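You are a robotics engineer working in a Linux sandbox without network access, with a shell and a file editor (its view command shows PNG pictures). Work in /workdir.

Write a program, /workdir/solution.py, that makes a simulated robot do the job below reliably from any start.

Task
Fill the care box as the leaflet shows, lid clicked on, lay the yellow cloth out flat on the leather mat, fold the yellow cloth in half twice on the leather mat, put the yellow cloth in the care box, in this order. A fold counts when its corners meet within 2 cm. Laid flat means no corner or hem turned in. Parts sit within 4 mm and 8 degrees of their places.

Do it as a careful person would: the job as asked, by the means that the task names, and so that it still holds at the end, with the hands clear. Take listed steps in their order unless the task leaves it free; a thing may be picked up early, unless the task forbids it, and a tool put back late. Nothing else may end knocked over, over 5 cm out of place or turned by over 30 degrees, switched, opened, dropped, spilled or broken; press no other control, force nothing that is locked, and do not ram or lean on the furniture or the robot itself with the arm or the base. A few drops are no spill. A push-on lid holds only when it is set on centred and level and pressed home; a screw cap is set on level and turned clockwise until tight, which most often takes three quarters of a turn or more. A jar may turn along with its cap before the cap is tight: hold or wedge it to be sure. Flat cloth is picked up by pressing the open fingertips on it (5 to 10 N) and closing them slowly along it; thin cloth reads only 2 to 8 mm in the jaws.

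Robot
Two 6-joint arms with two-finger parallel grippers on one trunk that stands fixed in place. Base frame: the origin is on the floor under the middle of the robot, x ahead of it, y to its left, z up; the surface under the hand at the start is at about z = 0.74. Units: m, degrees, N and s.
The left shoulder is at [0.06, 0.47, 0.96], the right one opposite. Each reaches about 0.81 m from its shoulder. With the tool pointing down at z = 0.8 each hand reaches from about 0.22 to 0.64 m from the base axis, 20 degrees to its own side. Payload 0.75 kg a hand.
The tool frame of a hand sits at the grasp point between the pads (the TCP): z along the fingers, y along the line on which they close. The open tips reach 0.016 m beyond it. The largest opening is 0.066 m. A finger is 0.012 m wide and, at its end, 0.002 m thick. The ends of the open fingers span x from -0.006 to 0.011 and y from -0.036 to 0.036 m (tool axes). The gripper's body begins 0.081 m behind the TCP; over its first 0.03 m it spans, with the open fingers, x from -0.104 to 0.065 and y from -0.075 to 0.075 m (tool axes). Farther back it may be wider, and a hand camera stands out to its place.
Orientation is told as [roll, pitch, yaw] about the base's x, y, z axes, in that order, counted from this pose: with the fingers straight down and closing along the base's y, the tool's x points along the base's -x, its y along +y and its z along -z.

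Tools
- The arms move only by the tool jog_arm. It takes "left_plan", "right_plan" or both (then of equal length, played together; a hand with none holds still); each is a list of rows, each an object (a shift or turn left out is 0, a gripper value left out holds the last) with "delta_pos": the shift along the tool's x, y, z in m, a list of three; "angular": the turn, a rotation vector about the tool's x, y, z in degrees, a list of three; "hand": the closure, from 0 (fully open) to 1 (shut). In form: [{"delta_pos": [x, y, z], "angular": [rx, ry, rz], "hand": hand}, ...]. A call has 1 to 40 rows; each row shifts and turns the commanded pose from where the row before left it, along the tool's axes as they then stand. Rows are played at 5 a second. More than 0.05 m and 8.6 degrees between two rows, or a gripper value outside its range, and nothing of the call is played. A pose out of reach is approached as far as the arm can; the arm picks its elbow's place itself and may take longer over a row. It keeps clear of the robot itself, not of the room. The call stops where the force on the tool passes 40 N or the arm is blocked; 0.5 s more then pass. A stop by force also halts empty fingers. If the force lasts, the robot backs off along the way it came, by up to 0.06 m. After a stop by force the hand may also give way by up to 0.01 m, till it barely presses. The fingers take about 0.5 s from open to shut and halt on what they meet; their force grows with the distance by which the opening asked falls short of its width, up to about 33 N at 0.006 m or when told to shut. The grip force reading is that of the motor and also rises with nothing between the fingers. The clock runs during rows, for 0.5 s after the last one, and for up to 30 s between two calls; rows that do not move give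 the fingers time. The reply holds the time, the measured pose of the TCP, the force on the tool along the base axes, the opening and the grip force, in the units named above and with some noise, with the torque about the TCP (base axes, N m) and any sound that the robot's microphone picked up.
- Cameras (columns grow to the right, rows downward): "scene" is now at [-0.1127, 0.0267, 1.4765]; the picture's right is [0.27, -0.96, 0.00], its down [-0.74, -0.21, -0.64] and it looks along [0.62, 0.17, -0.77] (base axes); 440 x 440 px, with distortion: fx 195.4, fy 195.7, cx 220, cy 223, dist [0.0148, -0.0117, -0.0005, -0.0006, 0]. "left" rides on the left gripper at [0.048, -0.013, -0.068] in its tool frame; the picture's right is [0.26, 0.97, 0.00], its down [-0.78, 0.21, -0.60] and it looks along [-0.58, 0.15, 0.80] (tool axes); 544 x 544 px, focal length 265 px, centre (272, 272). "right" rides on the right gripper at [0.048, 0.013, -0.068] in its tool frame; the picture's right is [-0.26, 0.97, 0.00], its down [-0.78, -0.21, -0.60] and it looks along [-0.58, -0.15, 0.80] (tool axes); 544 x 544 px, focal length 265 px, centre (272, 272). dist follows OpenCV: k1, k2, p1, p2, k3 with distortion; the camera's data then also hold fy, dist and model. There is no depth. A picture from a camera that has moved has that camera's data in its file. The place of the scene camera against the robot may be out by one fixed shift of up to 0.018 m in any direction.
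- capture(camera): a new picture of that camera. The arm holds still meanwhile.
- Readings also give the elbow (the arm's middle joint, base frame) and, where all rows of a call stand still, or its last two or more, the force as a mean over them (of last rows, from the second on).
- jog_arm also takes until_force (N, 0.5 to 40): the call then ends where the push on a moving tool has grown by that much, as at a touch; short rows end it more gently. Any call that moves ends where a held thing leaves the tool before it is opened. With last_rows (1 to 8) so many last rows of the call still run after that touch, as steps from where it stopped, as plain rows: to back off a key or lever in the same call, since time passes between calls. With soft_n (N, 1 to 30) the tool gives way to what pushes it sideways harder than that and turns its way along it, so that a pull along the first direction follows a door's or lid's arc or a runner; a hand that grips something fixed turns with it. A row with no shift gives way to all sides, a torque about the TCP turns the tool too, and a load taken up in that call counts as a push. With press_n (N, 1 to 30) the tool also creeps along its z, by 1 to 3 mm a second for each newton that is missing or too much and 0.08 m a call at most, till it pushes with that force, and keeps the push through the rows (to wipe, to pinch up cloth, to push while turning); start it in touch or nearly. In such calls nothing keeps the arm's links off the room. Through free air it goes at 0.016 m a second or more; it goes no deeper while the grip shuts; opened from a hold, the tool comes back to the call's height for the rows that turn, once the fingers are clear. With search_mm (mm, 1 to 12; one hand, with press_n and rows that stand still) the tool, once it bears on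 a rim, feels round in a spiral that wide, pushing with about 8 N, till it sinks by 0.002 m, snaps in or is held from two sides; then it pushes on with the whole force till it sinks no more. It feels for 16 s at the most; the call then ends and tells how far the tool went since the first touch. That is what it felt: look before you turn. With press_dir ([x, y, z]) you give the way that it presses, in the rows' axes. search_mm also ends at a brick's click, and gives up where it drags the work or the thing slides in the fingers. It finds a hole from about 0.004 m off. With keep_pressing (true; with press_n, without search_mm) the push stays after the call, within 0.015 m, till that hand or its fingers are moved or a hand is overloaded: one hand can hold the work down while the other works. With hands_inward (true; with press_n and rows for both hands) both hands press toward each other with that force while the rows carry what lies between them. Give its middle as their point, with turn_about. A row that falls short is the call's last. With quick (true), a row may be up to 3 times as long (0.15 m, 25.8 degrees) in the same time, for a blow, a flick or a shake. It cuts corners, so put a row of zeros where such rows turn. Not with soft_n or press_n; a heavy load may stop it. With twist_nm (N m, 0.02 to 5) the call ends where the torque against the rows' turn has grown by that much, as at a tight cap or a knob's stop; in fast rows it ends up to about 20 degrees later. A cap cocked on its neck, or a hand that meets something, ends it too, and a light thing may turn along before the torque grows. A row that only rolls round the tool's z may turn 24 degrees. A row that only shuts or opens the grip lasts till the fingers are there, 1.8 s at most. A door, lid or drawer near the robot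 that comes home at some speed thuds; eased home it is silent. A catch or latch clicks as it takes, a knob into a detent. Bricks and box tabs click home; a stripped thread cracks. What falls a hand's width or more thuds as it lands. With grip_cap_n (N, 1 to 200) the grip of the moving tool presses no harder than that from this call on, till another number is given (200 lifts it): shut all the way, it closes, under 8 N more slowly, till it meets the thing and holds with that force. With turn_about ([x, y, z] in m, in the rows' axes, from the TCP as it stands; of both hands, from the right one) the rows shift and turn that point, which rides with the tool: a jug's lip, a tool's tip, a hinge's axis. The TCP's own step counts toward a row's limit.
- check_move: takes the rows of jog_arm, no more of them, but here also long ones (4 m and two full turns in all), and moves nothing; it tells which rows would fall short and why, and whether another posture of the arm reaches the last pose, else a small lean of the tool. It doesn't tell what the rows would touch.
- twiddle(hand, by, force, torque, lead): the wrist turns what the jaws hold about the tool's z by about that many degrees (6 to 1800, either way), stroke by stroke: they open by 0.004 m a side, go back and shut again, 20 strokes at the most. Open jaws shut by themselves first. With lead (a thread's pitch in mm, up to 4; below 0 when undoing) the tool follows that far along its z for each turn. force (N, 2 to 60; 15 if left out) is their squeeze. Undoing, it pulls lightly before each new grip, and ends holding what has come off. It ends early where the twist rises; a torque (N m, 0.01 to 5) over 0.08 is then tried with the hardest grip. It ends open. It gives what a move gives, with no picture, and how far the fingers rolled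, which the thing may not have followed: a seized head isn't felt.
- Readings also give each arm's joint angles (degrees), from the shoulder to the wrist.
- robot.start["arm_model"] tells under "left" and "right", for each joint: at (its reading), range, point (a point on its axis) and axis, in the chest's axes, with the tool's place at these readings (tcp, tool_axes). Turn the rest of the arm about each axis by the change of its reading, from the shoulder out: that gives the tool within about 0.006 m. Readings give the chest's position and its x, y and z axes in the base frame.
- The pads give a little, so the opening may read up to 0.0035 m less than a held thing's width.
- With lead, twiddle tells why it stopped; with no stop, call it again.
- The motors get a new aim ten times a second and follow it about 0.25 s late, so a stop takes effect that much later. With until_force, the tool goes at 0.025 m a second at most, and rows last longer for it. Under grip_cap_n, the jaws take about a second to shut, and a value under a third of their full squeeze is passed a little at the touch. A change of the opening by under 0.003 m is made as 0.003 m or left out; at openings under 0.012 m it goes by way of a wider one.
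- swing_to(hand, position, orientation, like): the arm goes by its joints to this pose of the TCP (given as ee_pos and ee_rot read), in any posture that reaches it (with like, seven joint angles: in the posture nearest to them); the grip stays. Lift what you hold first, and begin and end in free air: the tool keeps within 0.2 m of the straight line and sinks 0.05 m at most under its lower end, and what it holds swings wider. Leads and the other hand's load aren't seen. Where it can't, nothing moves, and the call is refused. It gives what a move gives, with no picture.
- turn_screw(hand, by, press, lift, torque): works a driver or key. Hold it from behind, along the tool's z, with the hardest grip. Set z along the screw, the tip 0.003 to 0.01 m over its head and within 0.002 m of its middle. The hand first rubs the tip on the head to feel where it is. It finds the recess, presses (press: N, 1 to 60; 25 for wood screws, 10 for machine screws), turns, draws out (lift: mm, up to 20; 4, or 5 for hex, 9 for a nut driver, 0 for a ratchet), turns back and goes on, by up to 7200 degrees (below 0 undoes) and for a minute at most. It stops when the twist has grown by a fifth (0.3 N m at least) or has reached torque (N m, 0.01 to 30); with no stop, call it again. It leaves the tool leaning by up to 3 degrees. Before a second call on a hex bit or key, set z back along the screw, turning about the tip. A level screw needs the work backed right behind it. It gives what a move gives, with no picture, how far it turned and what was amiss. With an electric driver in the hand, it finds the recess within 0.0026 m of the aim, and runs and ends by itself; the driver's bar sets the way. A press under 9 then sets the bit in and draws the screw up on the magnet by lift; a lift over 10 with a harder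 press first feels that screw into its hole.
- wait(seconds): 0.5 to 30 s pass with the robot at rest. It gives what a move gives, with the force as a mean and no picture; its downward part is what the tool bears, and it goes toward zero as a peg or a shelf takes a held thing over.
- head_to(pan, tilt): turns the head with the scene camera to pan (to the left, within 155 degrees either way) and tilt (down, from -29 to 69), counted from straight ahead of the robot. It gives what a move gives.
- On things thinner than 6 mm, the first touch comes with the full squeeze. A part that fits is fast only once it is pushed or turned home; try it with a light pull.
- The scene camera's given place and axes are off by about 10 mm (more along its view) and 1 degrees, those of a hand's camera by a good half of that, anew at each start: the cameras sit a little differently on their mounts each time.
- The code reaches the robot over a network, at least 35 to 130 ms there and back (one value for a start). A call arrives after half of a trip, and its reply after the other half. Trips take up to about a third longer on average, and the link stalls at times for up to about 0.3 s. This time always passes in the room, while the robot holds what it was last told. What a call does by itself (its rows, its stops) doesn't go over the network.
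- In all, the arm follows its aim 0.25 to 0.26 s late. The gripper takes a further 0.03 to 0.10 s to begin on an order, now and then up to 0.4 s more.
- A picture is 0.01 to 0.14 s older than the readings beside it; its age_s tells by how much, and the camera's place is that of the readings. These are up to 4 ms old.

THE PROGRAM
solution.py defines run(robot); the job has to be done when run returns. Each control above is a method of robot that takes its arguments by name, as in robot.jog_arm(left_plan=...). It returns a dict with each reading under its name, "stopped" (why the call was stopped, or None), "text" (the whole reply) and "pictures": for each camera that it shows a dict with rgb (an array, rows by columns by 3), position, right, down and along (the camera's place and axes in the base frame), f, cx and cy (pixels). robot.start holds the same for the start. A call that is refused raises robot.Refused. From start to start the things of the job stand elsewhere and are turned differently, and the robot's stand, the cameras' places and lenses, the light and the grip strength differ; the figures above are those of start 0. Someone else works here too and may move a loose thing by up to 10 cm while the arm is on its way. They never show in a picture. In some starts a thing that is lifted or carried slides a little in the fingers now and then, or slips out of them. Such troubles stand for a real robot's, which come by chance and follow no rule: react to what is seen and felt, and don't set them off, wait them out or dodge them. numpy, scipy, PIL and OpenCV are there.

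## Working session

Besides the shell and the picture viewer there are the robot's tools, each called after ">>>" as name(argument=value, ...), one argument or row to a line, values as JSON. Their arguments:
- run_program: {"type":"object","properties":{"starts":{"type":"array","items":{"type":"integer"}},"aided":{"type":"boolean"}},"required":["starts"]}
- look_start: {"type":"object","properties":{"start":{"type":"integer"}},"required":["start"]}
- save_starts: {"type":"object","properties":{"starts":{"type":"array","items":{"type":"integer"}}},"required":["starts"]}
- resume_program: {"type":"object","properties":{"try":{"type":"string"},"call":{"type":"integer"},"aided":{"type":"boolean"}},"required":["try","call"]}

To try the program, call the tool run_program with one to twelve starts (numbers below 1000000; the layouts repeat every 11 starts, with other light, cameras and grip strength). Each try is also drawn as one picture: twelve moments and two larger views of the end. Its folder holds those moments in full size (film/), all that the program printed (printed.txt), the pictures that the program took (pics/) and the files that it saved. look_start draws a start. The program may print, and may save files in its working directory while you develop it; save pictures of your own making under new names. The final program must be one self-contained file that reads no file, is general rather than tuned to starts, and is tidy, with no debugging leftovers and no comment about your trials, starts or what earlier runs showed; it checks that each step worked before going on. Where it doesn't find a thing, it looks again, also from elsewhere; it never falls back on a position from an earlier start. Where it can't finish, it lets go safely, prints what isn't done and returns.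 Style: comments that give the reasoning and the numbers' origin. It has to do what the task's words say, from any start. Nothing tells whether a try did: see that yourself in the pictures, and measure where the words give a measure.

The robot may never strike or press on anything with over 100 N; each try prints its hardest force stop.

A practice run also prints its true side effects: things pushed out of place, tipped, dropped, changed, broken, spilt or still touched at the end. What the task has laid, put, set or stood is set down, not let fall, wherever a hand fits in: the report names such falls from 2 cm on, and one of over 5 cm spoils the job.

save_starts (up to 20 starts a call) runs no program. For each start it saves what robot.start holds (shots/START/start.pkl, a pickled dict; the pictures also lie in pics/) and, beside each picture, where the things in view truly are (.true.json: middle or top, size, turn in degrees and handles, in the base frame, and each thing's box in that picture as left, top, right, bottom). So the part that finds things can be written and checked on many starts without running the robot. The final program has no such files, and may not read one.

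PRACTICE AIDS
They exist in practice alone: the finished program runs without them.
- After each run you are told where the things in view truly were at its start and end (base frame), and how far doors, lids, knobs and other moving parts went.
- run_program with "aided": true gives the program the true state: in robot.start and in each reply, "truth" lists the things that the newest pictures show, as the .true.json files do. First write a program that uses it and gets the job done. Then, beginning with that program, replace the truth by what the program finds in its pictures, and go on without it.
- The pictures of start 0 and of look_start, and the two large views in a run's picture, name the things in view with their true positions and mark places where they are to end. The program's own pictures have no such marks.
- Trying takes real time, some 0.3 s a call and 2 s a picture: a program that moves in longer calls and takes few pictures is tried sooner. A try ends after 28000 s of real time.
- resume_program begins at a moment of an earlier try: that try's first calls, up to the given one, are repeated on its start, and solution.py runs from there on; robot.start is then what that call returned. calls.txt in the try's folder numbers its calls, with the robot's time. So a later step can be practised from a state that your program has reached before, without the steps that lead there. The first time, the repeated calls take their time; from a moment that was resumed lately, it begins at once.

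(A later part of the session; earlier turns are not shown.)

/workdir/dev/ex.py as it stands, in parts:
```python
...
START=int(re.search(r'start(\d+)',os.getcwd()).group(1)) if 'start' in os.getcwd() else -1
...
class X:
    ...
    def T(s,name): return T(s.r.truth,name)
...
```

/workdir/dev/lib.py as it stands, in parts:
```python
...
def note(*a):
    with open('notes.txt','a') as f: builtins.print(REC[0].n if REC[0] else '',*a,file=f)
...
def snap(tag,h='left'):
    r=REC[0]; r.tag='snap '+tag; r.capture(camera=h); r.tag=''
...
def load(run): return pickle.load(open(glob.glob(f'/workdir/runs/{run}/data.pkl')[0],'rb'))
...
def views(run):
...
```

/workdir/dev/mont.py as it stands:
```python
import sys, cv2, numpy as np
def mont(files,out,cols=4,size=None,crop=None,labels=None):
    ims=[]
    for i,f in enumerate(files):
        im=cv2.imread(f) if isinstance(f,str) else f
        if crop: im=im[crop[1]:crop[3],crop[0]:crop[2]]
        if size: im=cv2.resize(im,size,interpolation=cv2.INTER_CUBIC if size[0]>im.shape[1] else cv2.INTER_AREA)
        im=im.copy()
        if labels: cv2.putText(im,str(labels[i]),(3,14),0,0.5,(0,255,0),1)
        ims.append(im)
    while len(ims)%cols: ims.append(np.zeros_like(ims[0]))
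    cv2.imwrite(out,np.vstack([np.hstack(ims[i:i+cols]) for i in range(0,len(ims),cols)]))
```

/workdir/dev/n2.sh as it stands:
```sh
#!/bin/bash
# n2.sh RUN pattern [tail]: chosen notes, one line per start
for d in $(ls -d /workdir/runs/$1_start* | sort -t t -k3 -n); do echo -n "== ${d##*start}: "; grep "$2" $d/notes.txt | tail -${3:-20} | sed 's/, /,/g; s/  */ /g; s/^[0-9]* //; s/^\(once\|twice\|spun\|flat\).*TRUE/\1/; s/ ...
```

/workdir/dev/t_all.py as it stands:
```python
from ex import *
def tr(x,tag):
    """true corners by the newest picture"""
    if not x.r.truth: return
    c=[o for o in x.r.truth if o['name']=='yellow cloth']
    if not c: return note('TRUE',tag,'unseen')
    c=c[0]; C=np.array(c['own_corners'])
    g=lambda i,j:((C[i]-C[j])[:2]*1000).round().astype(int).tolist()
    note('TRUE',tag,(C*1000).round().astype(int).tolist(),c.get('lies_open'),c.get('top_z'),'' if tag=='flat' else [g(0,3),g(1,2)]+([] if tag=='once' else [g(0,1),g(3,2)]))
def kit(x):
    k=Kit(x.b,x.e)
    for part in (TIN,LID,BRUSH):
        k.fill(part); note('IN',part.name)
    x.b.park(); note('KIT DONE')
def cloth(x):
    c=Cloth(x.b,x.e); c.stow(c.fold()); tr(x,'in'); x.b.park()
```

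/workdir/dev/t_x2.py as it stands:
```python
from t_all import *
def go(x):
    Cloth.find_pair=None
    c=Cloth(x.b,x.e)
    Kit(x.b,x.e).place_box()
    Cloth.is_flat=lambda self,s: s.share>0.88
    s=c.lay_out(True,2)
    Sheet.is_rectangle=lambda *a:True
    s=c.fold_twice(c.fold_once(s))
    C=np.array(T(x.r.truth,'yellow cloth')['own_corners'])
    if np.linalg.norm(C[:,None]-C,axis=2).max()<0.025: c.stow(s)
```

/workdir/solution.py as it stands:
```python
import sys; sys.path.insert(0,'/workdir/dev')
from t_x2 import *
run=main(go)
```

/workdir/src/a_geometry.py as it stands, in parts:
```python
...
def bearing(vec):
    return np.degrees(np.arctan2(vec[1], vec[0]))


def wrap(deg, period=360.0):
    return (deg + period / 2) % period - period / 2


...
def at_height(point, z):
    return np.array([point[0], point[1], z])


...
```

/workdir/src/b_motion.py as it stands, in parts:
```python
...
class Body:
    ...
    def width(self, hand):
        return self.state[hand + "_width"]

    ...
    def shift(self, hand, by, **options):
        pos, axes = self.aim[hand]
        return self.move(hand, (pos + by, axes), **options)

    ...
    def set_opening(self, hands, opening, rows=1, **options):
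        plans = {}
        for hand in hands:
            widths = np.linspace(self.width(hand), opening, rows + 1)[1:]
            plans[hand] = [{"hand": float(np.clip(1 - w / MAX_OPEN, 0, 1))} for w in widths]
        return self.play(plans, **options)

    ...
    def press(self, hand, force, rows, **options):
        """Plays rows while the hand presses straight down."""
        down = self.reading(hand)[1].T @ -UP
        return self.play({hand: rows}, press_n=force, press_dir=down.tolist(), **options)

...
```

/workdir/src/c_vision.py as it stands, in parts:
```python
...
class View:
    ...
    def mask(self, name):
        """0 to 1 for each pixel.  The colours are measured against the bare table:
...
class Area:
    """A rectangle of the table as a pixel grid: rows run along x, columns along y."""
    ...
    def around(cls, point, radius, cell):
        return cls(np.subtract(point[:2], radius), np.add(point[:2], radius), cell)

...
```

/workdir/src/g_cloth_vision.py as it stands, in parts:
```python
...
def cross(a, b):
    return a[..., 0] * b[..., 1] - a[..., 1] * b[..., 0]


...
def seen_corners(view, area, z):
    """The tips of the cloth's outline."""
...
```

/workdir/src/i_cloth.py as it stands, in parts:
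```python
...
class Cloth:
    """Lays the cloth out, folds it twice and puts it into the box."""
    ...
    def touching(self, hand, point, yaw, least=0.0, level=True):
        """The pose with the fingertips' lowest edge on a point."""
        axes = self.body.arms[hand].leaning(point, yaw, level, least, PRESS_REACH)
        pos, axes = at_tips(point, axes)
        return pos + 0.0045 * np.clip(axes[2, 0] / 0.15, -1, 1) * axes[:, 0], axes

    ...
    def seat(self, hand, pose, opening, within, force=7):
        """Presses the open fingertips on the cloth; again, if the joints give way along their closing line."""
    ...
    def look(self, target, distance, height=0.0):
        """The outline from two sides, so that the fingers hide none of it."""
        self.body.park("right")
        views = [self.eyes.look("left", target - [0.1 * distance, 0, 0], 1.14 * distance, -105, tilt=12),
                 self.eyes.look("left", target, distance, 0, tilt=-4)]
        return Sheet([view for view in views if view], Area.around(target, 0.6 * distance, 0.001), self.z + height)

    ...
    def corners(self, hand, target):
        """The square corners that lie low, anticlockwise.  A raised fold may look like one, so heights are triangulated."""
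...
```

```bash
cd /workdir; dev/n2.sh 155 ' P \|width\|twice\|trying\|STOP' 30 | cut -c1-900; tail -12 runs/155_start12/notes.txt; python3 dev/k5.py 155 Wshut,Wlanded,end 9 220
```

```text
== 0: w18|w2|w2|STOP 147 in row 6 (right hand): the held thing left the tool|w18|up A [443,343] D [-3,-4] CB [-36,-2] 916|once A [460,341] D [-5,-4] CB [3,-3] 755|w53|shut A [460,341] D [-4,-4] CB [0,-4] 763|landed A [445,354] D [-4,-4] B [-6,-93,9] C [-6,-95,5] 778|free A [445,354] D [-4,-4] B [25,-22,1] C [24,-23,2] 761|twice 0.28 z760 [1,5,33,33,34,35]|end A [445,353] D [-4,-3] B [26,-21,-1] C [25,-21,0] 760|
== 1: w18|w2|w2|w2|up A [447,329] D [0,-2] CB [-28,-2] 910|once A [464,327] D [-7,0] CB [4,-2] 755|w3|shut A [464,327] D [-7,0] CB [2,-3] 764|landed A [456,336] D [-6,0] B [-15,-88,10] C [-15,-92,5] 781|free A [456,336] D [-6,0] B [17,-17,0] C [18,-20,1] 763|twice 0.27 z763 [3,6,24,27,29,31]|end A [456,336] D [-6,0] B [17,-17,-2] C [18,-20,-1] 763|
== 2: w19|w22|w21|w19|up A [438,342] D [-3,-3] CB [-18,-6] 908|once A [454,347] D [-4,-4] CB [-1,-7] 755|w24|shut A [456,345] D [-4,-4] CB [-7,-3] 775|landed A [456,353] D [-3,-4] B [-32,-21,44] C [-31,-66,50] 796|free A [456,353] D [-3,-4] B [-29,-4,0] C [-18,-14,31] 776|twice 0.25 z768 [5,11,12,13,14,15]|end A [453,384] D [-3,-4] B [-5,11,1] C [-13,4,23] 768|
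== 3: w19|w23|w19|w|w23|up A [428,348] D [-3,-22] CB [-11,-24] 908|once A [455,354] D [-3,-23] CB [-44,-24] 759|w23|shut A [456,353] D [-3,-23] CB [-50,-1] 763|landed A [455,356] D [-4,-23] B [-51,-50,1] C [-47,-58,23] 778|free A [455,356] D [-4,-23] B [-49,-51,1] C [-58,-42,27] 770|twice 0.29 z767 [23,41,47,49,55,71]|end A [453,360] D [-3,-23] B [-50,-51,1] C [-48,-10,10] 767|
== 5: w|w22|STOP 76 in row 6 (right hand): the held thing left the tool|w18|w22|w22|up A [456,328] D [-9,3] CB [-23,-1] 909|once A [462,327] D [-2,2] CB [-1,-1] 755|w22|shut A [462,327] D [-2,2] CB [-3,-1] 768|landed A [460,335] D [-1,2] B [-32,-79,14] C [-23,-74,13] 797|free A [460,335] D [-1,2] B [9,-1,1] C [-1,-15,2] 770|twice 0.27 z762 [2,9,10,13,14,16]|end A [460,335] D [-1,2] B [9,-1,0] C [5,-13,0] 762|turned A [475,145] D [2,2] B [-2,-9,0] C [-15,-5,0] 761|w|
== 6: w2|w22|w22|w19|up A [442,342] D [-15,-2] CB [-27,-3] 910|once A [456,339] D [-4,-1] CB [2,-2] 766|w49|shut A [456,339] D [-4,0] CB [0,-4] 762|landed A [457,338] D [-4,-1] B [-13,-77,16] C [-11,-80,10] 781|free A [457,337] D [-4,0] B [9,-10,-2] C [10,-12,-1] 757|twice 0.26 z757 [2,4,15,16,17,18]|end A [457,338] D [-4,-1] B [10,-11,-1] C [10,-13,0] 757|turned A [482,142] D [0,4] B [-11,-9,-1] C [-15,-9,0] 758|w|
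== 8: w|w2|STOP 79 in row 6 (right hand): the held thing left the tool|w2|w2|w2|up A [443,364] D [-6,1] CB [-17,-2] 910|once A [458,363] D [-2,0] CB [0,-1] 756|w81|shut A [462,344] D [-2,1] CB [-22,5] 768|landed A [463,344] D [-2,1] B [-16,-58,22] C [-41,-52,13] 791|free A [463,343] D [-1,1] B [11,18,8] C [-2,15,7] 759|twice 0.29 z758 [1,10,16,17,21,22]|end A [463,343] D [-1,1] B [12,18,3] C [2,17,2] 758|turned A [476,178] D [1,2] B [19,-10,3] C [16,-1,3] 758|w12|shut A [474,158] D [0,2] B [19,-11,3] C [16,-2,3] 758|STOP 240 in row 4 (left hand): the held thing left the tool|
== 9: w2|w2|w2|w2|up A [431,342] D [-2,-2] CB [-19,-3] 909|once A [453,332] D [-4,-1] CB [1,-2] 756|w24|shut A [453,331] D [-4,-1] CB [-10,-1] 764|landed A [452,340] D [-4,-1] B [-3,-72,20] C [-10,-67,23] 789|free A [452,340] D [-4,-1] B [10,-6,2] C [-7,-43,29] 774|twice 0.26 z761 [4,10,10,11,11,14]|end A [447,383] D [-4,-1] B [10,-4,2] C [1,-10,16] 761|turned A [487,152] D [-1,3] B [-4,-11,2] C [-12,-4,16] 761|w24|shut A [489,132] D [-1,3] B [-4,-11,1] C [-11,-3,15] 761|STOP 229 in row 3 (left hand): the held thing left the tool|
== 10: w|w24|w22|w21|w19|up A [433,349] D [-3,-13] CB [-32,-20] 909|once A [454,343] D [1,-14] CB [-29,-16] 757|w3|shut A [457,339] D [1,-13] CB [-30,16] 771|landed A [459,335] D [-1,-15] B [-15,-17,36] C [-46,-38,31] 785|free A [459,335] D [-1,-15] B [-6,-8,2] C [-39,-14,8] 768|twice 0.27 z763 [5,11,15,43,47,48]|end A [460,336] D [-2,-15] B [2,-5,3] C [-40,15,0] 763|
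== 11: w23|w23|STOP 122 in row 6 (left hand): the held thing left the tool|w19|w19|up A [435,333] D [-1,-10] CB [-36,-16] 909|once A [461,323] D [-1,-13] CB [-32,-12] 757|w23|shut A [463,319] D [-2,-12] CB [-30,13] 761|landed A [459,330] D [-1,-17] B [-53,-88,34] C [-54,-61,37] 785|free A [459,330] D [-1,-17] B [-58,-70,27] C [-55,-34,23] 776|twice 0.27 z773 [11,17,25,41,44,47]|end A [449,346] D [2,-17] B [-10,5,3] C [-42,-21,14] 773|
== 12: a corner of the cloth was lost from sight; trying again|a corner of the cloth was lost from sight; trying again|
== 16: w19|w22|w19|w19|up A [440,334] D [-5,-1] CB [-17,-3] 909|once A [462,329] D [-4,-2] CB [-1,-3] 756|w22|shut A [463,328] D [-3,-2] CB [-3,-4] 777|landed A [466,333] D [-3,-2] B [-32,-74,19] C [-20,-65,23] 783|free A [466,333] D [-3,-2] B [-11,21,0] C [-12,-10,1] 774|twice 0.27 z768 [4,9,11,16,22,23]|end A [464,348] D [-4,-2] B [-8,21,1] C [-10,5,5] 768|turned A [476,144] D [-3,4] B [20,4,1] C [2,7,5] 764|w|
62 rough [ 0.4   -0.152  0.747] 0.21
72 a corner of the cloth was lost from sight; trying again
75 Traceback (most recent call last):
  File "/workdir/dev/ex.py", line 66, in run
    try: go(x)
         ~~^^^
  File "/workdir/dev/t_x2.py", line 7, in go
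    s=c.lay_out(True,2)
  File "/workdir/src/i_cloth.py", line 343, in lay_out
    raise Trouble("the cloth does not lie flat")
lib.Trouble: the cloth does not lie flat
```

View /workdir/dev/m.png

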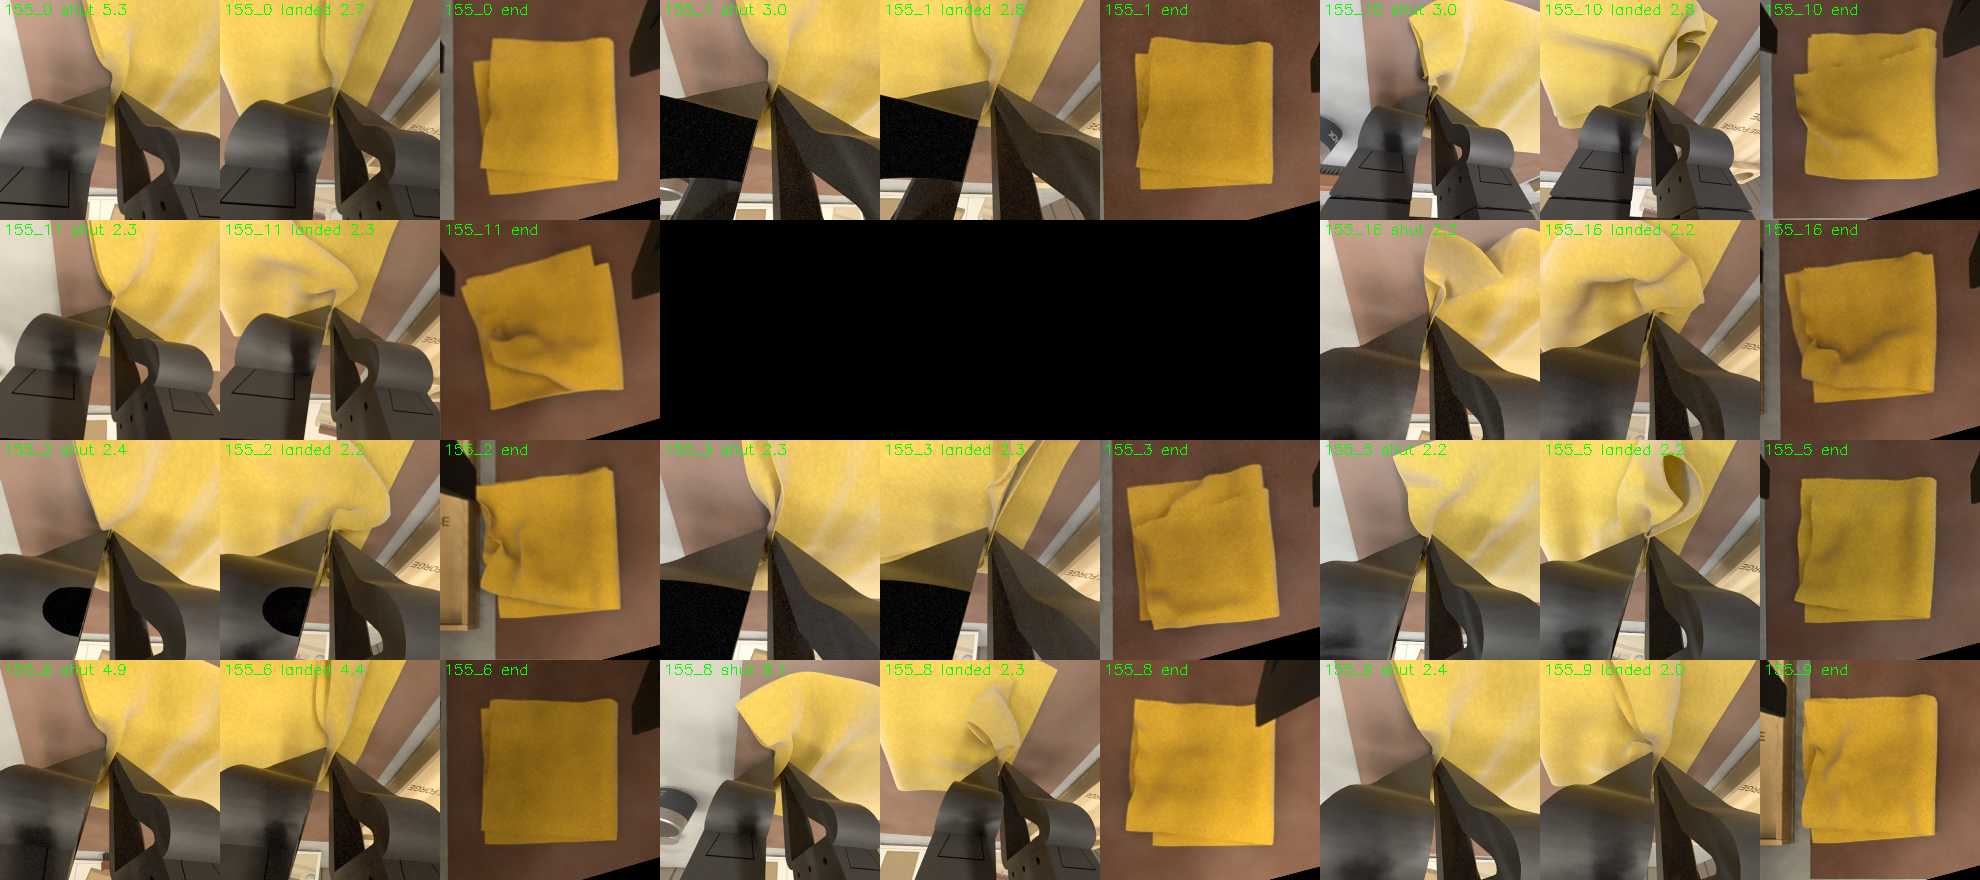

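```bash
cd /workdir; for s in 0 1 6 2 5 8 9 16 3 10 11; do echo "== $s"; grep "taut\|^[0-9]* once" runs/155_start$s/notes.txt | cut -c1-150; grep -B2 "P shut" runs/155_start$s/notes.txt | head -2 | tr '\n' ' '; echo; done; grep -v "^  File\|^    " runs/155_start12/notes.txt | head -20
```

```text
== 0
107 taut 0.975 [288, 293, 292, 289] [412, 409] [99, 102, 99, 106] [429, 187] 0 TRUE 0.98 z748 [414, 411]
163 once 0.488 [142, 297, 145, 284] [327, 322] [90, 100, 96, 100] [389, 194] 0 TRUE 0.5 z755 [4, 6]
171    pinch left [ 0.2  0.1 -0.6] 4 0 172    width 0.0053 
== 1
109 taut 0.968 [289, 291, 291, 286] [407, 410] [101, 105, 100, 104] [434, 184] 0 TRUE 0.98 z748 [410, 412]
144 once 0.484 [142, 293, 148, 288] [327, 321] [83, 99, 94, 94] [388, 188] 0 TRUE 0.5 z755 [4, 7]
152    pinch left [ 1.8  0.4 -1.3] 4 0 153    width 0.003 
== 6
110 taut 0.979 [288, 293, 294, 290] [411, 413] [103, 107, 95, 102] [434, 187] 0 TRUE 0.98 z748 [412, 412]
152 once 0.482 [143, 296, 148, 285] [326, 323] [93, 102, 93, 95] [388, 192] 0 TRUE 0.5 z766 [3, 4]
160    pinch left [-1.5  0.2 -1.1] 4 0 161    width 0.0049 
== 2
113 taut 0.981 [287, 293, 294, 290] [415, 407] [102, 106, 95, 104] [441, 188] 0 TRUE 0.98 z748 [416, 410]
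156 once 0.494 [138, 299, 146, 292] [331, 324] [86, 103, 94, 100] [395, 195] 2 TRUE 0.5 z755 [6, 7]
163    pinch left [-0.7  0.  -0.2] 4 0 164    width 0.0024 
== 5
124 taut 0.954 [284, 291, 291, 285] [403, 411] [102, 106, 94, 95] [440, 184] -1 TRUE 0.98 z751 [405, 415]
167 once 0.488 [140, 293, 146, 292] [329, 322] [93, 103, 93, 97] [392, 186] 0 TRUE 0.51 z755 [1, 3]
187    pinch left [ 2.2  0.6 -0. ] 4 2 188    width 0.0022 
== 8
127 taut 0.960 [287, 288, 291, 288] [407, 409] [98, 105, 92, 100] [434, 214] 0 TRUE 0.98 z749 [408, 413]
163 once 0.488 [141, 294, 148, 288] [328, 322] [91, 100, 93, 96] [389, 220] 2 TRUE 0.5 z756 [1, 2]
171    pinch left [-1.2 -1.1 -2.2] 4 0 173    width 0.0081 
== 9
107 taut 0.957 [283, 292, 289, 286] [404, 409] [100, 103, 101, 105] [438, 187] 0 TRUE 0.98 z748 [406, 411]
149 once 0.488 [140, 293, 146, 290] [329, 320] [81, 105, 97, 100] [386, 184] 0 TRUE 0.5 z756 [2, 4]
157    pinch left [-1.3  0.6  0.3] 4 0 158    width 0.0024 
== 16
114 taut 0.969 [285, 290, 293, 287] [408, 409] [107, 104, 95, 107] [439, 187] 0 TRUE 0.98 z749 [409, 410]
159 once 0.489 [138, 296, 147, 291] [331, 322] [81, 107, 94, 98] [391, 187] -1 TRUE 0.51 z756 [3, 4]
181    pinch left [-2.1  0.5  0.1] 4 2 182    width 0.0022 
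== 3
107 taut 0.979 [287, 293, 292, 292] [413, 409] [104, 102, 98, 104] [427, 188] -1 TRUE 0.99 z748 [416, 410]
154 once 0.524 [155, 293, 144, 291] [333, 323] [106, 102, 97, 88] [389, 197] 1 TRUE 0.54 z759 [23, 50]
162    pinch left [ 1.1 -1.   0.7] 4 0 163    width 0.0023 
== 10
125 taut 0.962 [284, 290, 290, 288] [405, 410] [103, 105, 97, 98] [437, 185] 0 TRUE 0.97 z749 [408, 412]
174 once 0.506 [151, 291, 145, 286] [331, 318] [99, 106, 94, 96] [394, 186] 1 TRUE 0.52 z757 [14, 33]
182    pinch left [ 0.5 -0.8 -1.8] 4 0 183    width 0.003 
== 11
114 taut 0.946 [261, 293, 287, 287] [401, 396] [103, 103, 98, 102] [433, 178] 0 TRUE 0.97 z749 [403, 412]
160 once 0.510 [155, 291, 146, 291] [333, 322] [93, 105, 95, 93] [383, 175] -4 TRUE 0.53 z757 [13, 34]
168    pinch left [ 1.5 -0.9 -1. ] 4 0 169    width 0.0023 
38    tips [[494.0, -221.0], [323.0, -148.0], [415.0, 22.0]]
38 rough [ 0.4   -0.152  0.747] 0.21
48 a corner of the cloth was lost from sight; trying again
62    tips [[493.0, -221.0], [323.0, -148.0], [415.0, 22.0]]
62 rough [ 0.4   -0.152  0.747] 0.21
72 a corner of the cloth was lost from sight; trying again
75 Traceback (most recent call last):
lib.Trouble: the cloth does not lie flat
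```

```bash
cd /workdir; python3 dev/k5.py 155_start0,155_start1,155_start6,155_start2,155_start5,155_start9,155_start16,155_start8 Wshut 4 480
```

```text
(no output)
```

View /workdir/dev/m.png

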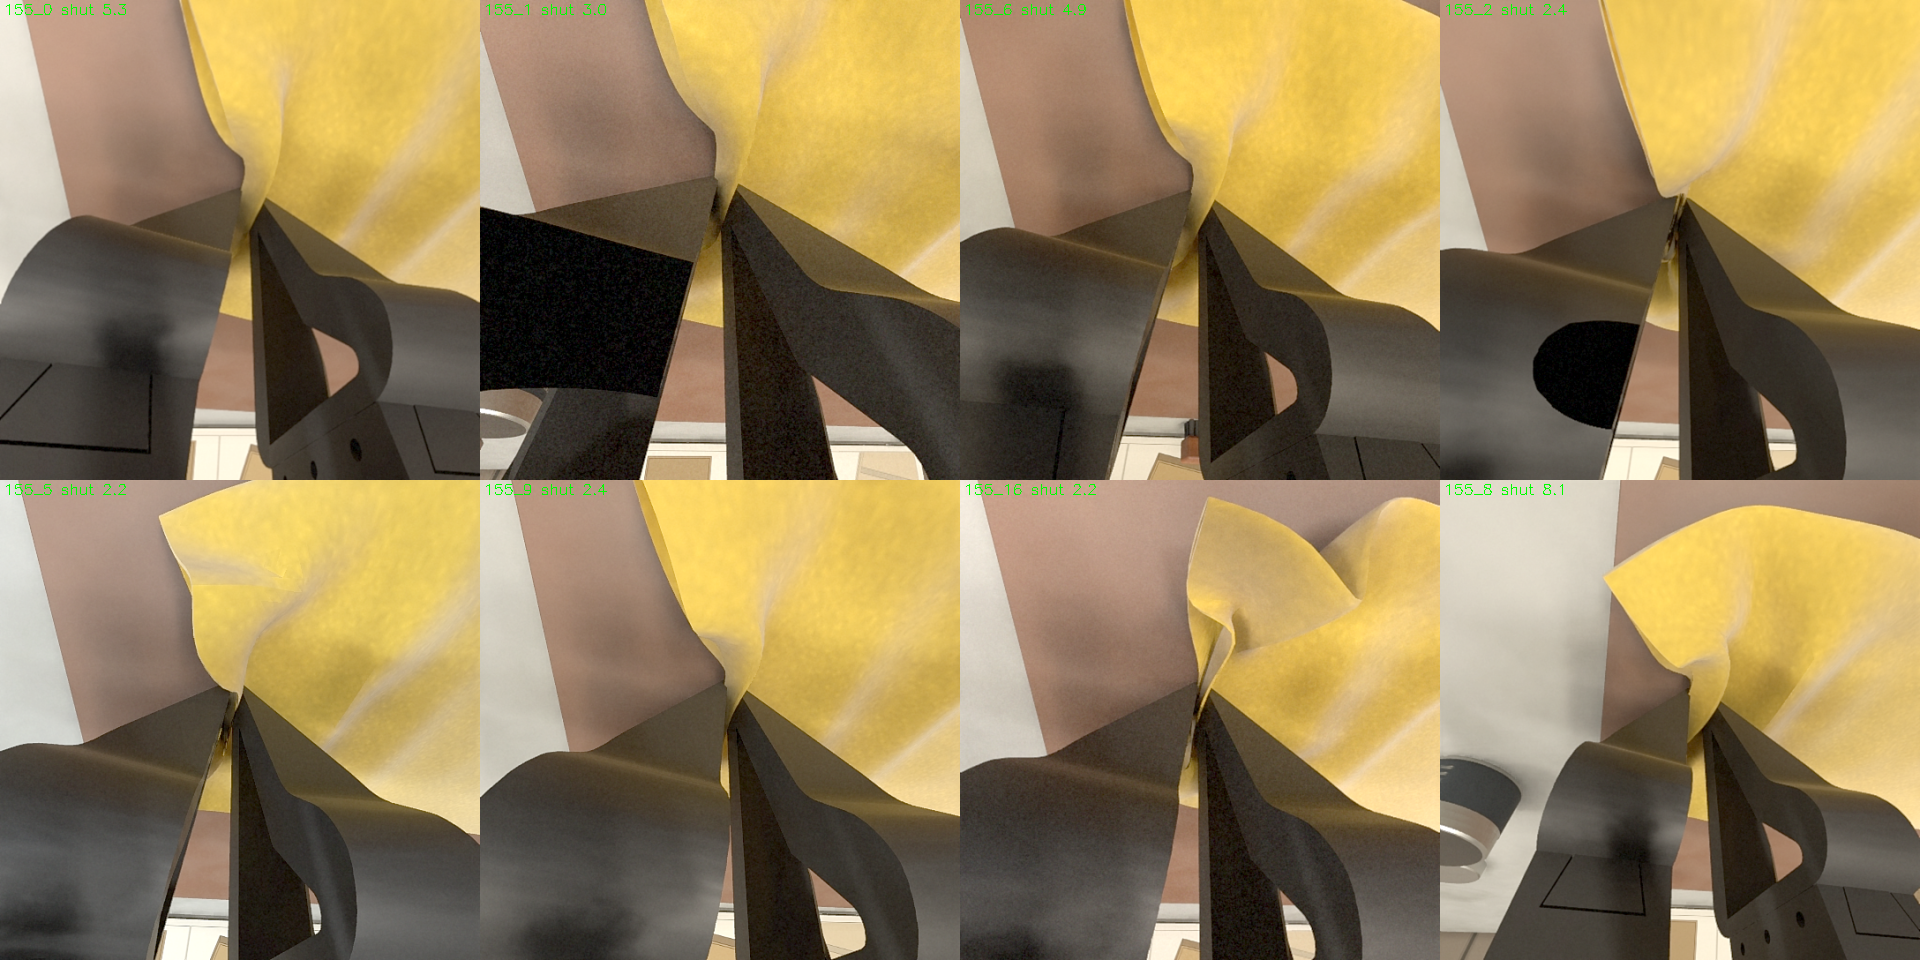

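```bash
cd /workdir; cat > dev/t_y1.py <<'EOF'
from t_all import *
def lowpose(c,edge,inward,thick,opening,gap):
    yaw = wrap(bearing(inward) + 90, 180)
    pos, axes = c.touching("left", at_height(edge, c.z + thick / 2) + (opening / 2 - gap) * inward, yaw)
    turned = rot(thick / opening * np.cross(inward, UP)) @ axes
    return pos + TIP * (axes - turned)[:, 2], turned
def close(c,w0,w1,inward,force=7,n=7,k=0.6):
    b=c.body; pos,axes=b.aim['left']
    rows=b.rows('left',[(pos+t*k*(w0-w1)*inward,axes) for t in np.linspace(0,1,n+1)[1:]])
    for row,w in zip(rows,np.linspace(w0,w1,n+1)[1:]): row['hand']=1-w/MAX_OPEN
    return b.press('left',force,rows+[{}],grip_cap_n=200)
def trial(x,c,side,v):
    b=c.body; s=c.look(c.middle,0.34,0.001); inward=s.left*(1 if side=='R' else -1)
    edge=s.edge(s.corners[1 if side=='R' else 2]-v.get('at',0.07)*s.ahead,-inward)
    op=v.get('op',0.05)
    if v.get('pre'):
        c.seat('left',lowpose(c,edge,inward,0.0,0.044,-0.007),0.044,0.0013,7)
        close(c,0.044,0.044-v['pre'],inward,n=4,k=0.5); b.shift('left',0.02*UP,step=0.01); snap('pre')
    pose=lowpose(c,edge,inward,v.get('th',0.0035),op,v.get('gap',0.005))
    c.seat('left',pose,op,0.0013,v.get('f',7))
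    if close(c,op,0,inward,v.get('f',7)) or b.width('left')>0.006: b.press('left',7,[{'hand':1.0},{},{}],grip_cap_n=200)
    snap('shut'); o=T(x.r.truth,'yellow cloth'); C=np.array(o['own_corners'])*1000; i,j=(1,2) if side=='R' else (0,3)
    note('TR',side,v,'w %.1f'%(1000*b.width('left')),'top',round(1000*o['top_z']),'z',C[[i,j],2].round().tolist(),'gap',(C[j]-C[i])[:2].round().tolist(),'far',C[1-i,:2].round().tolist())
    b.set_opening(['left'],0.01,1,grip_cap_n=200); close(c,0.01,op,inward,5,n=5,k=0.5); b.shift('left',0.03*UP,step=0.012); b.set_opening(['left'],MAX_OPEN)
V=[dict(th=0.005),dict(pre=0.016,gap=-0.003,th=0.002),dict(op=0.06),dict(pre=0.016),dict(th=0.002),dict(f=3),dict(op=0.042),dict()]
def go(x):
    c=Cloth(x.b,x.e); i=[0,1,2,5,6,8,9,16].index(START)
    for k in range(4): trial(x,c,'RL'[k%2],V[(i+[0,3,5,6][k])%8])
EOF
sed -i 's/t_x2/t_y1/' solution.py; for s in 0 1 2 5 6 8 9 16; do grep "P once" runs/155_start$s/notes.txt | cut -d' ' -f1; done
```

```text
164
145
157
168
153
164
150
160
```

>>> resume_program(
  try="155_start0",
  call=164,
  aided=true,
)

```text
start 0: the program ran to its end; ended at 391 s after 107 calls; force stops 0; side effects: none; picture: runs/156_start0/film.png
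truly, at the start (base frame, m): care box middle [0.435, 0.39, 0.753], turned -28.0 degrees; polish tin middle [0.567, -0.036, 0.759], turned -91.0 degrees; polish brush middle [0.638, -0.175, 0.757], turned 77.0 degrees; polish tin lid middle [0.513, -0.116, 0.745], turned -83.0 degrees; yellow cloth middle [0.389, -0.132, 0.758], its own corners [[0.358, -0.022, 0.741], [0.364, -0.124, 0.741], [0.49, -0.228, 0.741], [0.319, -0.151, 0.741]], 24% lying open; leather mat top [0.455, 0.195, 0.742], turned -90.0 degrees; care box top [0.418, 0.357, 0.747], turned -28.0 degrees; long candle arm middle [0.31, -0.595, 0.769], turned -90.0 degrees; candlestick foot middle [0.49, -0.595, 0.819], turned -90.0 degrees; drip pan middle [0.41, -0.355, 0.745], turned -90.0 degrees; drip pan middle [0.315, -0.355, 0.745], turned -90.0 degrees
truly, at the end (base frame, m): care box middle [0.453, 0.503, 0.751], turned -90.0 degrees; polish tin middle [0.567, -0.036, 0.759], turned -91.0 degrees; polish brush middle [0.638, -0.175, 0.757], turned 77.0 degrees; polish tin lid middle [0.513, -0.116, 0.745], turned -83.0 degrees; yellow cloth middle [0.399, 0.194, 0.745], its own corners [[0.461, 0.337, 0.744], [0.465, 0.055, 0.743], [0.461, 0.046, 0.743], [0.462, 0.334, 0.743]], 47% lying open; leather mat top [0.455, 0.195, 0.742], turned -90.0 degrees; care box top [0.416, 0.503, 0.745], turned -90.0 degrees; drip pan middle [0.315, -0.355, 0.745], turned -90.0 degrees; drip pan middle [0.41, -0.355, 0.745], turned -90.0 degrees; long candle arm middle [0.31, -0.595, 0.769], turned -90.0 degrees; drip pan middle [0.315, -0.26, 0.745], turned -90.0 degrees; drip pan middle [0.41, -0.26, 0.745], turned -90.0 degrees; drip pan middle [0.5, -0.307, 0.745], turned -90.0 degrees; candlestick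 foot middle [0.49, -0.595, 0.819], turned -90.0 degrees; care kit leaflet middle [0.791, 0.219, 0.873], turned -81.0 degrees; short candle arm middle [0.585, -0.32, 0.767], turned -90.0 degrees
```

>>> resume_program(
  try="155_start1",
  call=145,
  aided=true,
)

```text
start 1: the program ran to its end; ended at 352 s after 98 calls; force stops 0; side effects: none; picture: runs/157_start1/film.png
truly, at the start (base frame, m): care box middle [0.425, 0.459, 0.752], turned 81.0 degrees; polish tin middle [0.517, -0.023, 0.759], turned -69.0 degrees; polish brush middle [0.651, -0.134, 0.757], turned 77.0 degrees; polish tin lid middle [0.557, -0.11, 0.745], turned 173.0 degrees; yellow cloth middle [0.389, -0.132, 0.758], its own corners [[0.358, -0.022, 0.741], [0.364, -0.124, 0.741], [0.49, -0.229, 0.741], [0.319, -0.151, 0.741]], 24% lying open; leather mat top [0.455, 0.195, 0.742], turned -90.0 degrees; care box top [0.461, 0.453, 0.746], turned 81.0 degrees; drip pan middle [0.315, -0.26, 0.745], turned -90.0 degrees; drip pan middle [0.41, -0.26, 0.745], turned -90.0 degrees; drip pan middle [0.315, -0.355, 0.745], turned -90.0 degrees; drip pan middle [0.5, -0.307, 0.745], turned -90.0 degrees; drip pan middle [0.41, -0.355, 0.745], turned -90.0 degrees; short candle arm middle [0.585, -0.32, 0.767], turned -90.0 degrees
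truly, at the end (base frame, m): care box middle [0.459, 0.5, 0.751], turned -92.0 degrees; polish tin middle [0.517, -0.023, 0.759], turned -69.0 degrees; polish brush middle [0.651, -0.134, 0.757], turned 77.0 degrees; polish tin lid middle [0.557, -0.11, 0.745], turned 173.0 degrees; yellow cloth middle [0.392, 0.174, 0.747], its own corners [[0.456, 0.302, 0.743], [0.446, 0.036, 0.743], [0.441, 0.036, 0.743], [0.442, 0.306, 0.744]], 41% lying open; leather mat top [0.455, 0.195, 0.742], turned -90.0 degrees; care box top [0.422, 0.501, 0.745], turned -92.0 degrees; drip pan middle [0.315, -0.355, 0.745], turned -90.0 degrees; drip pan middle [0.41, -0.355, 0.745], turned -90.0 degrees; long candle arm middle [0.31, -0.595, 0.769], turned -90.0 degrees; drip pan middle [0.315, -0.26, 0.745], turned -90.0 degrees; drip pan middle [0.41, -0.26, 0.745], turned -90.0 degrees; drip pan middle [0.5, -0.307, 0.745], turned -90.0 degrees; candlestick foot middle [0.49, -0.595, 0.819], turned -90.0 degrees; care kit leaflet middle [0.821, 0.238, 0.873], turned -90.0 degrees; short candle arm middle [0.585, -0.32, 0.767], turned -90.0 degrees
```

```bash
cd /workdir; grep -h "TR\|pinch" runs/156_start0/notes.txt runs/157_start1/notes.txt; cat > dev/k6.py <<'EOF'
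"""k6.py RUNS cols size [prefix]: all snaps of the runs"""
import sys,re; sys.path.insert(0,'/workdir/dev')
from lib import *
ims=[];lab=[];N=int(sys.argv[3]); want=sys.argv[4].split(',') if len(sys.argv)>4 else None
for r in [q for a in sys.argv[1].split(',') for q in sorted(glob.glob(f'/workdir/runs/{a}'+('' if '_' in a else '_*')))]:
    n=r.split('/')[-1]; d=load(n)
    for p in d['pics']:
        if p['tag'].startswith('snap') and (not want or p['tag'][5:] in want):
            im=p['rgb'][0:330,130:460][...,::-1].astype(np.float32)/255
            im=(np.clip(im/np.percentile(im,99.5),0,1)**0.8*255).astype(np.uint8)
            ims.append(cv2.resize(im,(N,N),interpolation=cv2.INTER_AREA)); lab.append(n.split('start')[1]+p['tag'][4:]+' %.1f'%(1000*p['state'][p['cam']+'_width']))
mont(ims,'/workdir/dev/m.png',cols=int(sys.argv[2]),size=(N,N),labels=lab)
EOF
python3 dev/k6.py 156,157 6 300
```

```text
13    pinch left [-0.9  0.2 -0.4] 6 0
16 TR R {'th': 0.005} w 11.0 top 763 z [745.0, 746.0] gap [-8.0, 0.0] far [460.0, 342.0]
46    pinch left [ 0.1 -1.1  1.9] 0 2
55    pinch left [-0.   0.3  0.6] 4 0
57 TR L {'pre': 0.016} w 2.2 top 762 z [746.0, 745.0] gap [2.0, -13.0] far [458.0, 54.0]
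81    pinch left [-0.4 -0.5  1. ] 4 1
84 TR R {'f': 3} w 7.5 top 766 z [745.0, 743.0] gap [2.0, -4.0] far [458.0, 340.0]
101    pinch left [-1.5 -0.7  0.5] 5 0
103 TR L {'op': 0.042} w 2.2 top 767 z [761.0, 753.0] gap [1.0, -1.0] far [465.0, 55.0]
12    pinch left [ 1.2 -1.2  0.5] 0 0
34    pinch left [-0.9  2.7  0.4] 2 2
36 TR R {'pre': 0.016, 'gap': -0.003, 'th': 0.002} w 6.0 top 763 z [745.0, 743.0] gap [7.0, -2.0] far [465.0, 325.0]
53    pinch left [ 1.   0.7 -0.4] 2 0
56 TR L {'th': 0.002} w 8.0 top 767 z [767.0, 762.0] gap [-7.0, 0.0] far [452.0, 38.0]
73    pinch left [ 0.5 -0.7 -1.2] 5 0
75 TR R {'op': 0.042} w 2.0 top 767 z [745.0, 747.0] gap [-6.0, -3.0] far [461.0, 317.0]
92    pinch left [ 2.6 -0.8 -0.5] 4 0
94 TR L {} w 2.4 top 765 z [751.0, 755.0] gap [-8.0, -5.0] far [446.0, 38.0]
```

View /workdir/dev/m.png

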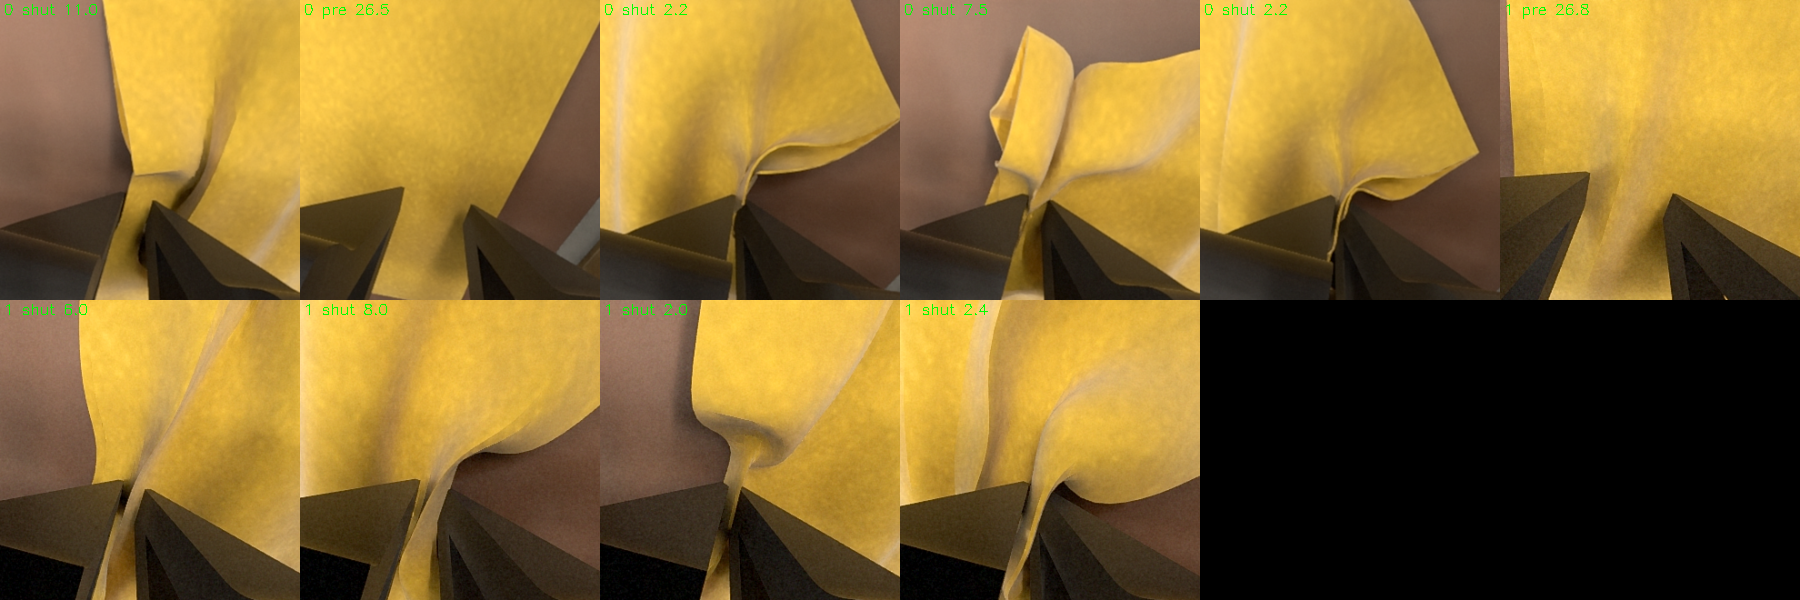

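```bash
cd /workdir; for s in 3 10 11 0 1 2 5 6 8 9 16; do echo -n "$s: "; sed -n '/taut/,/P up/p' runs/155_start$s/notes.txt | grep -v taut | sed 's/  */ /g; s/^[0-9]* //' | tr '\n' '|' | cut -c1-260; echo; done; python3 - <<'EOF'
import sys; sys.path.insert(0,'/workdir/dev')
from lib import *
d,V=views('155_start12')
ims=[];lab=[]
for i,p in enumerate(d['pics']):
    if 38<p['n']<49: ims.append(np.ascontiguousarray(p['rgb'][...,::-1])); lab.append('%d %s'%(p['n'],p['cam']))
    if 38<p['n']<49 and p['cam']=='left':
        v=V(i); place=np.array([0.323,-0.148,0.743]); cs=seen_corners(v,Area.around(place,0.12,0.0007),0.743); print(p['n'],v.pos,[((1000*c.tip[:2]).round().tolist(),c.square) for c in cs]); ims.append(cv2.cvtColor(np.uint8(255*v.mask('cloth')),cv2.COLOR_GRAY2BGR)); lab.append('')
mont(ims,'/workdir/dev/m.png',cols=4,size=(400,400),labels=lab)
EOF
```

```text
3: pinch left [-0.6 0.5 0.2] 0 0|width 0.0019|pinch right [-1.2 -0.7 2.2] 24 1|width 0.0|pinch right [1. 3. 2.] 24 0|width 0.0023|P up A [428, 348] D [-3, -22] CB [-11, -24] 908|

10: pinch left [-0.9 0.7 0. ] 0 2|width 0.0021|pinch right [-0.3 -0.8 1. ] 24 1|width 0.0019|P up A [433, 349] D [-3, -13] CB [-32, -20] 909|

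11: pinch left [ 0.6 -0.6 1. ] 0 0|STOP 122 in row 6 (left hand): the held thing left the tool|width 0.0019|pinch right [ 0.2 -2.3 1. ] 24 2|width 0.0019|P up A [435, 333] D [-1, -10] CB [-36, -16] 909|

0: pinch left [3.4 0.4 1.8] 0 2|width 0.002|pinch right [ 1.8 -2.3 0.2] 24 2|STOP 147 in row 6 (right hand): the held thing left the tool|width 0.0018|P up A [443, 343] D [-3, -4] CB [-36, -2] 916|

1: pinch left [-0. -0.7 0.6] 0 0|width 0.002|pinch right [-0.4 0.6 0.1] 24 1|width 0.002|P up A [447, 329] D [0, -2] CB [-28, -2] 910|

2: pinch left [ 0.5 -1. 1. ] 0 0|width 0.0021|pinch right [ 1.5 -1.7 0.4] 24 2|width 0.0019|P up A [438, 342] D [-3, -3] CB [-18, -6] 908|

5: pinch left [ 3.1 -2. 0.8] 0 2|width 0.0022|pinch right [0.3 4.3 1.7] 24 0|width 0.0022|P up A [456, 328] D [-9, 3] CB [-23, -1] 909|

6: pinch left [0.3 0.1 0.7] 0 0|width 0.0022|pinch right [-0. -4.4 -0.1] 24 2|width 0.0019|P up A [442, 342] D [-15, -2] CB [-27, -3] 910|

8: pinch left [-0.3 0.5 0.4] 0 0|width 0.002|pinch right [ 0.5 -0.1 3.7] 32 1|width 0.002|P up A [443, 364] D [-6, 1] CB [-17, -2] 910|

9: pinch left [ 0.3 -1.5 0.7] 0 0|width 0.002|pinch right [ 1.5 -0.4 0.9] 24 2|width 0.002|P up A [431, 342] D [-2, -2] CB [-19, -3] 909|

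16: pinch left [-1. 0.1 0.7] 0 0|width 0.0019|pinch right [ 0.9 -0.7 1.3] 24 2|width 0.0019|P up A [440, 334] D [-5, -1] CB [-17, -3] 909|

42 [0.373 0.061 0.951] []
45 [0.413 0.084 0.954] [([352.0, -268.0], True), ([443.0, -268.0], True), ([443.0, -157.0], False), ([409.0, -92.0], False), ([419.0, -84.0], True), ([353.0, -138.0], False), ([389.0, -204.0], False), ([331.0, -143.0], False)]
48 [0.362 0.016 0.953] [([411.0, -86.0], False), ([432.0, -64.0], False), ([416.0, -41.0], False), ([368.0, -28.0], True), ([360.0, -97.0], False)]
```

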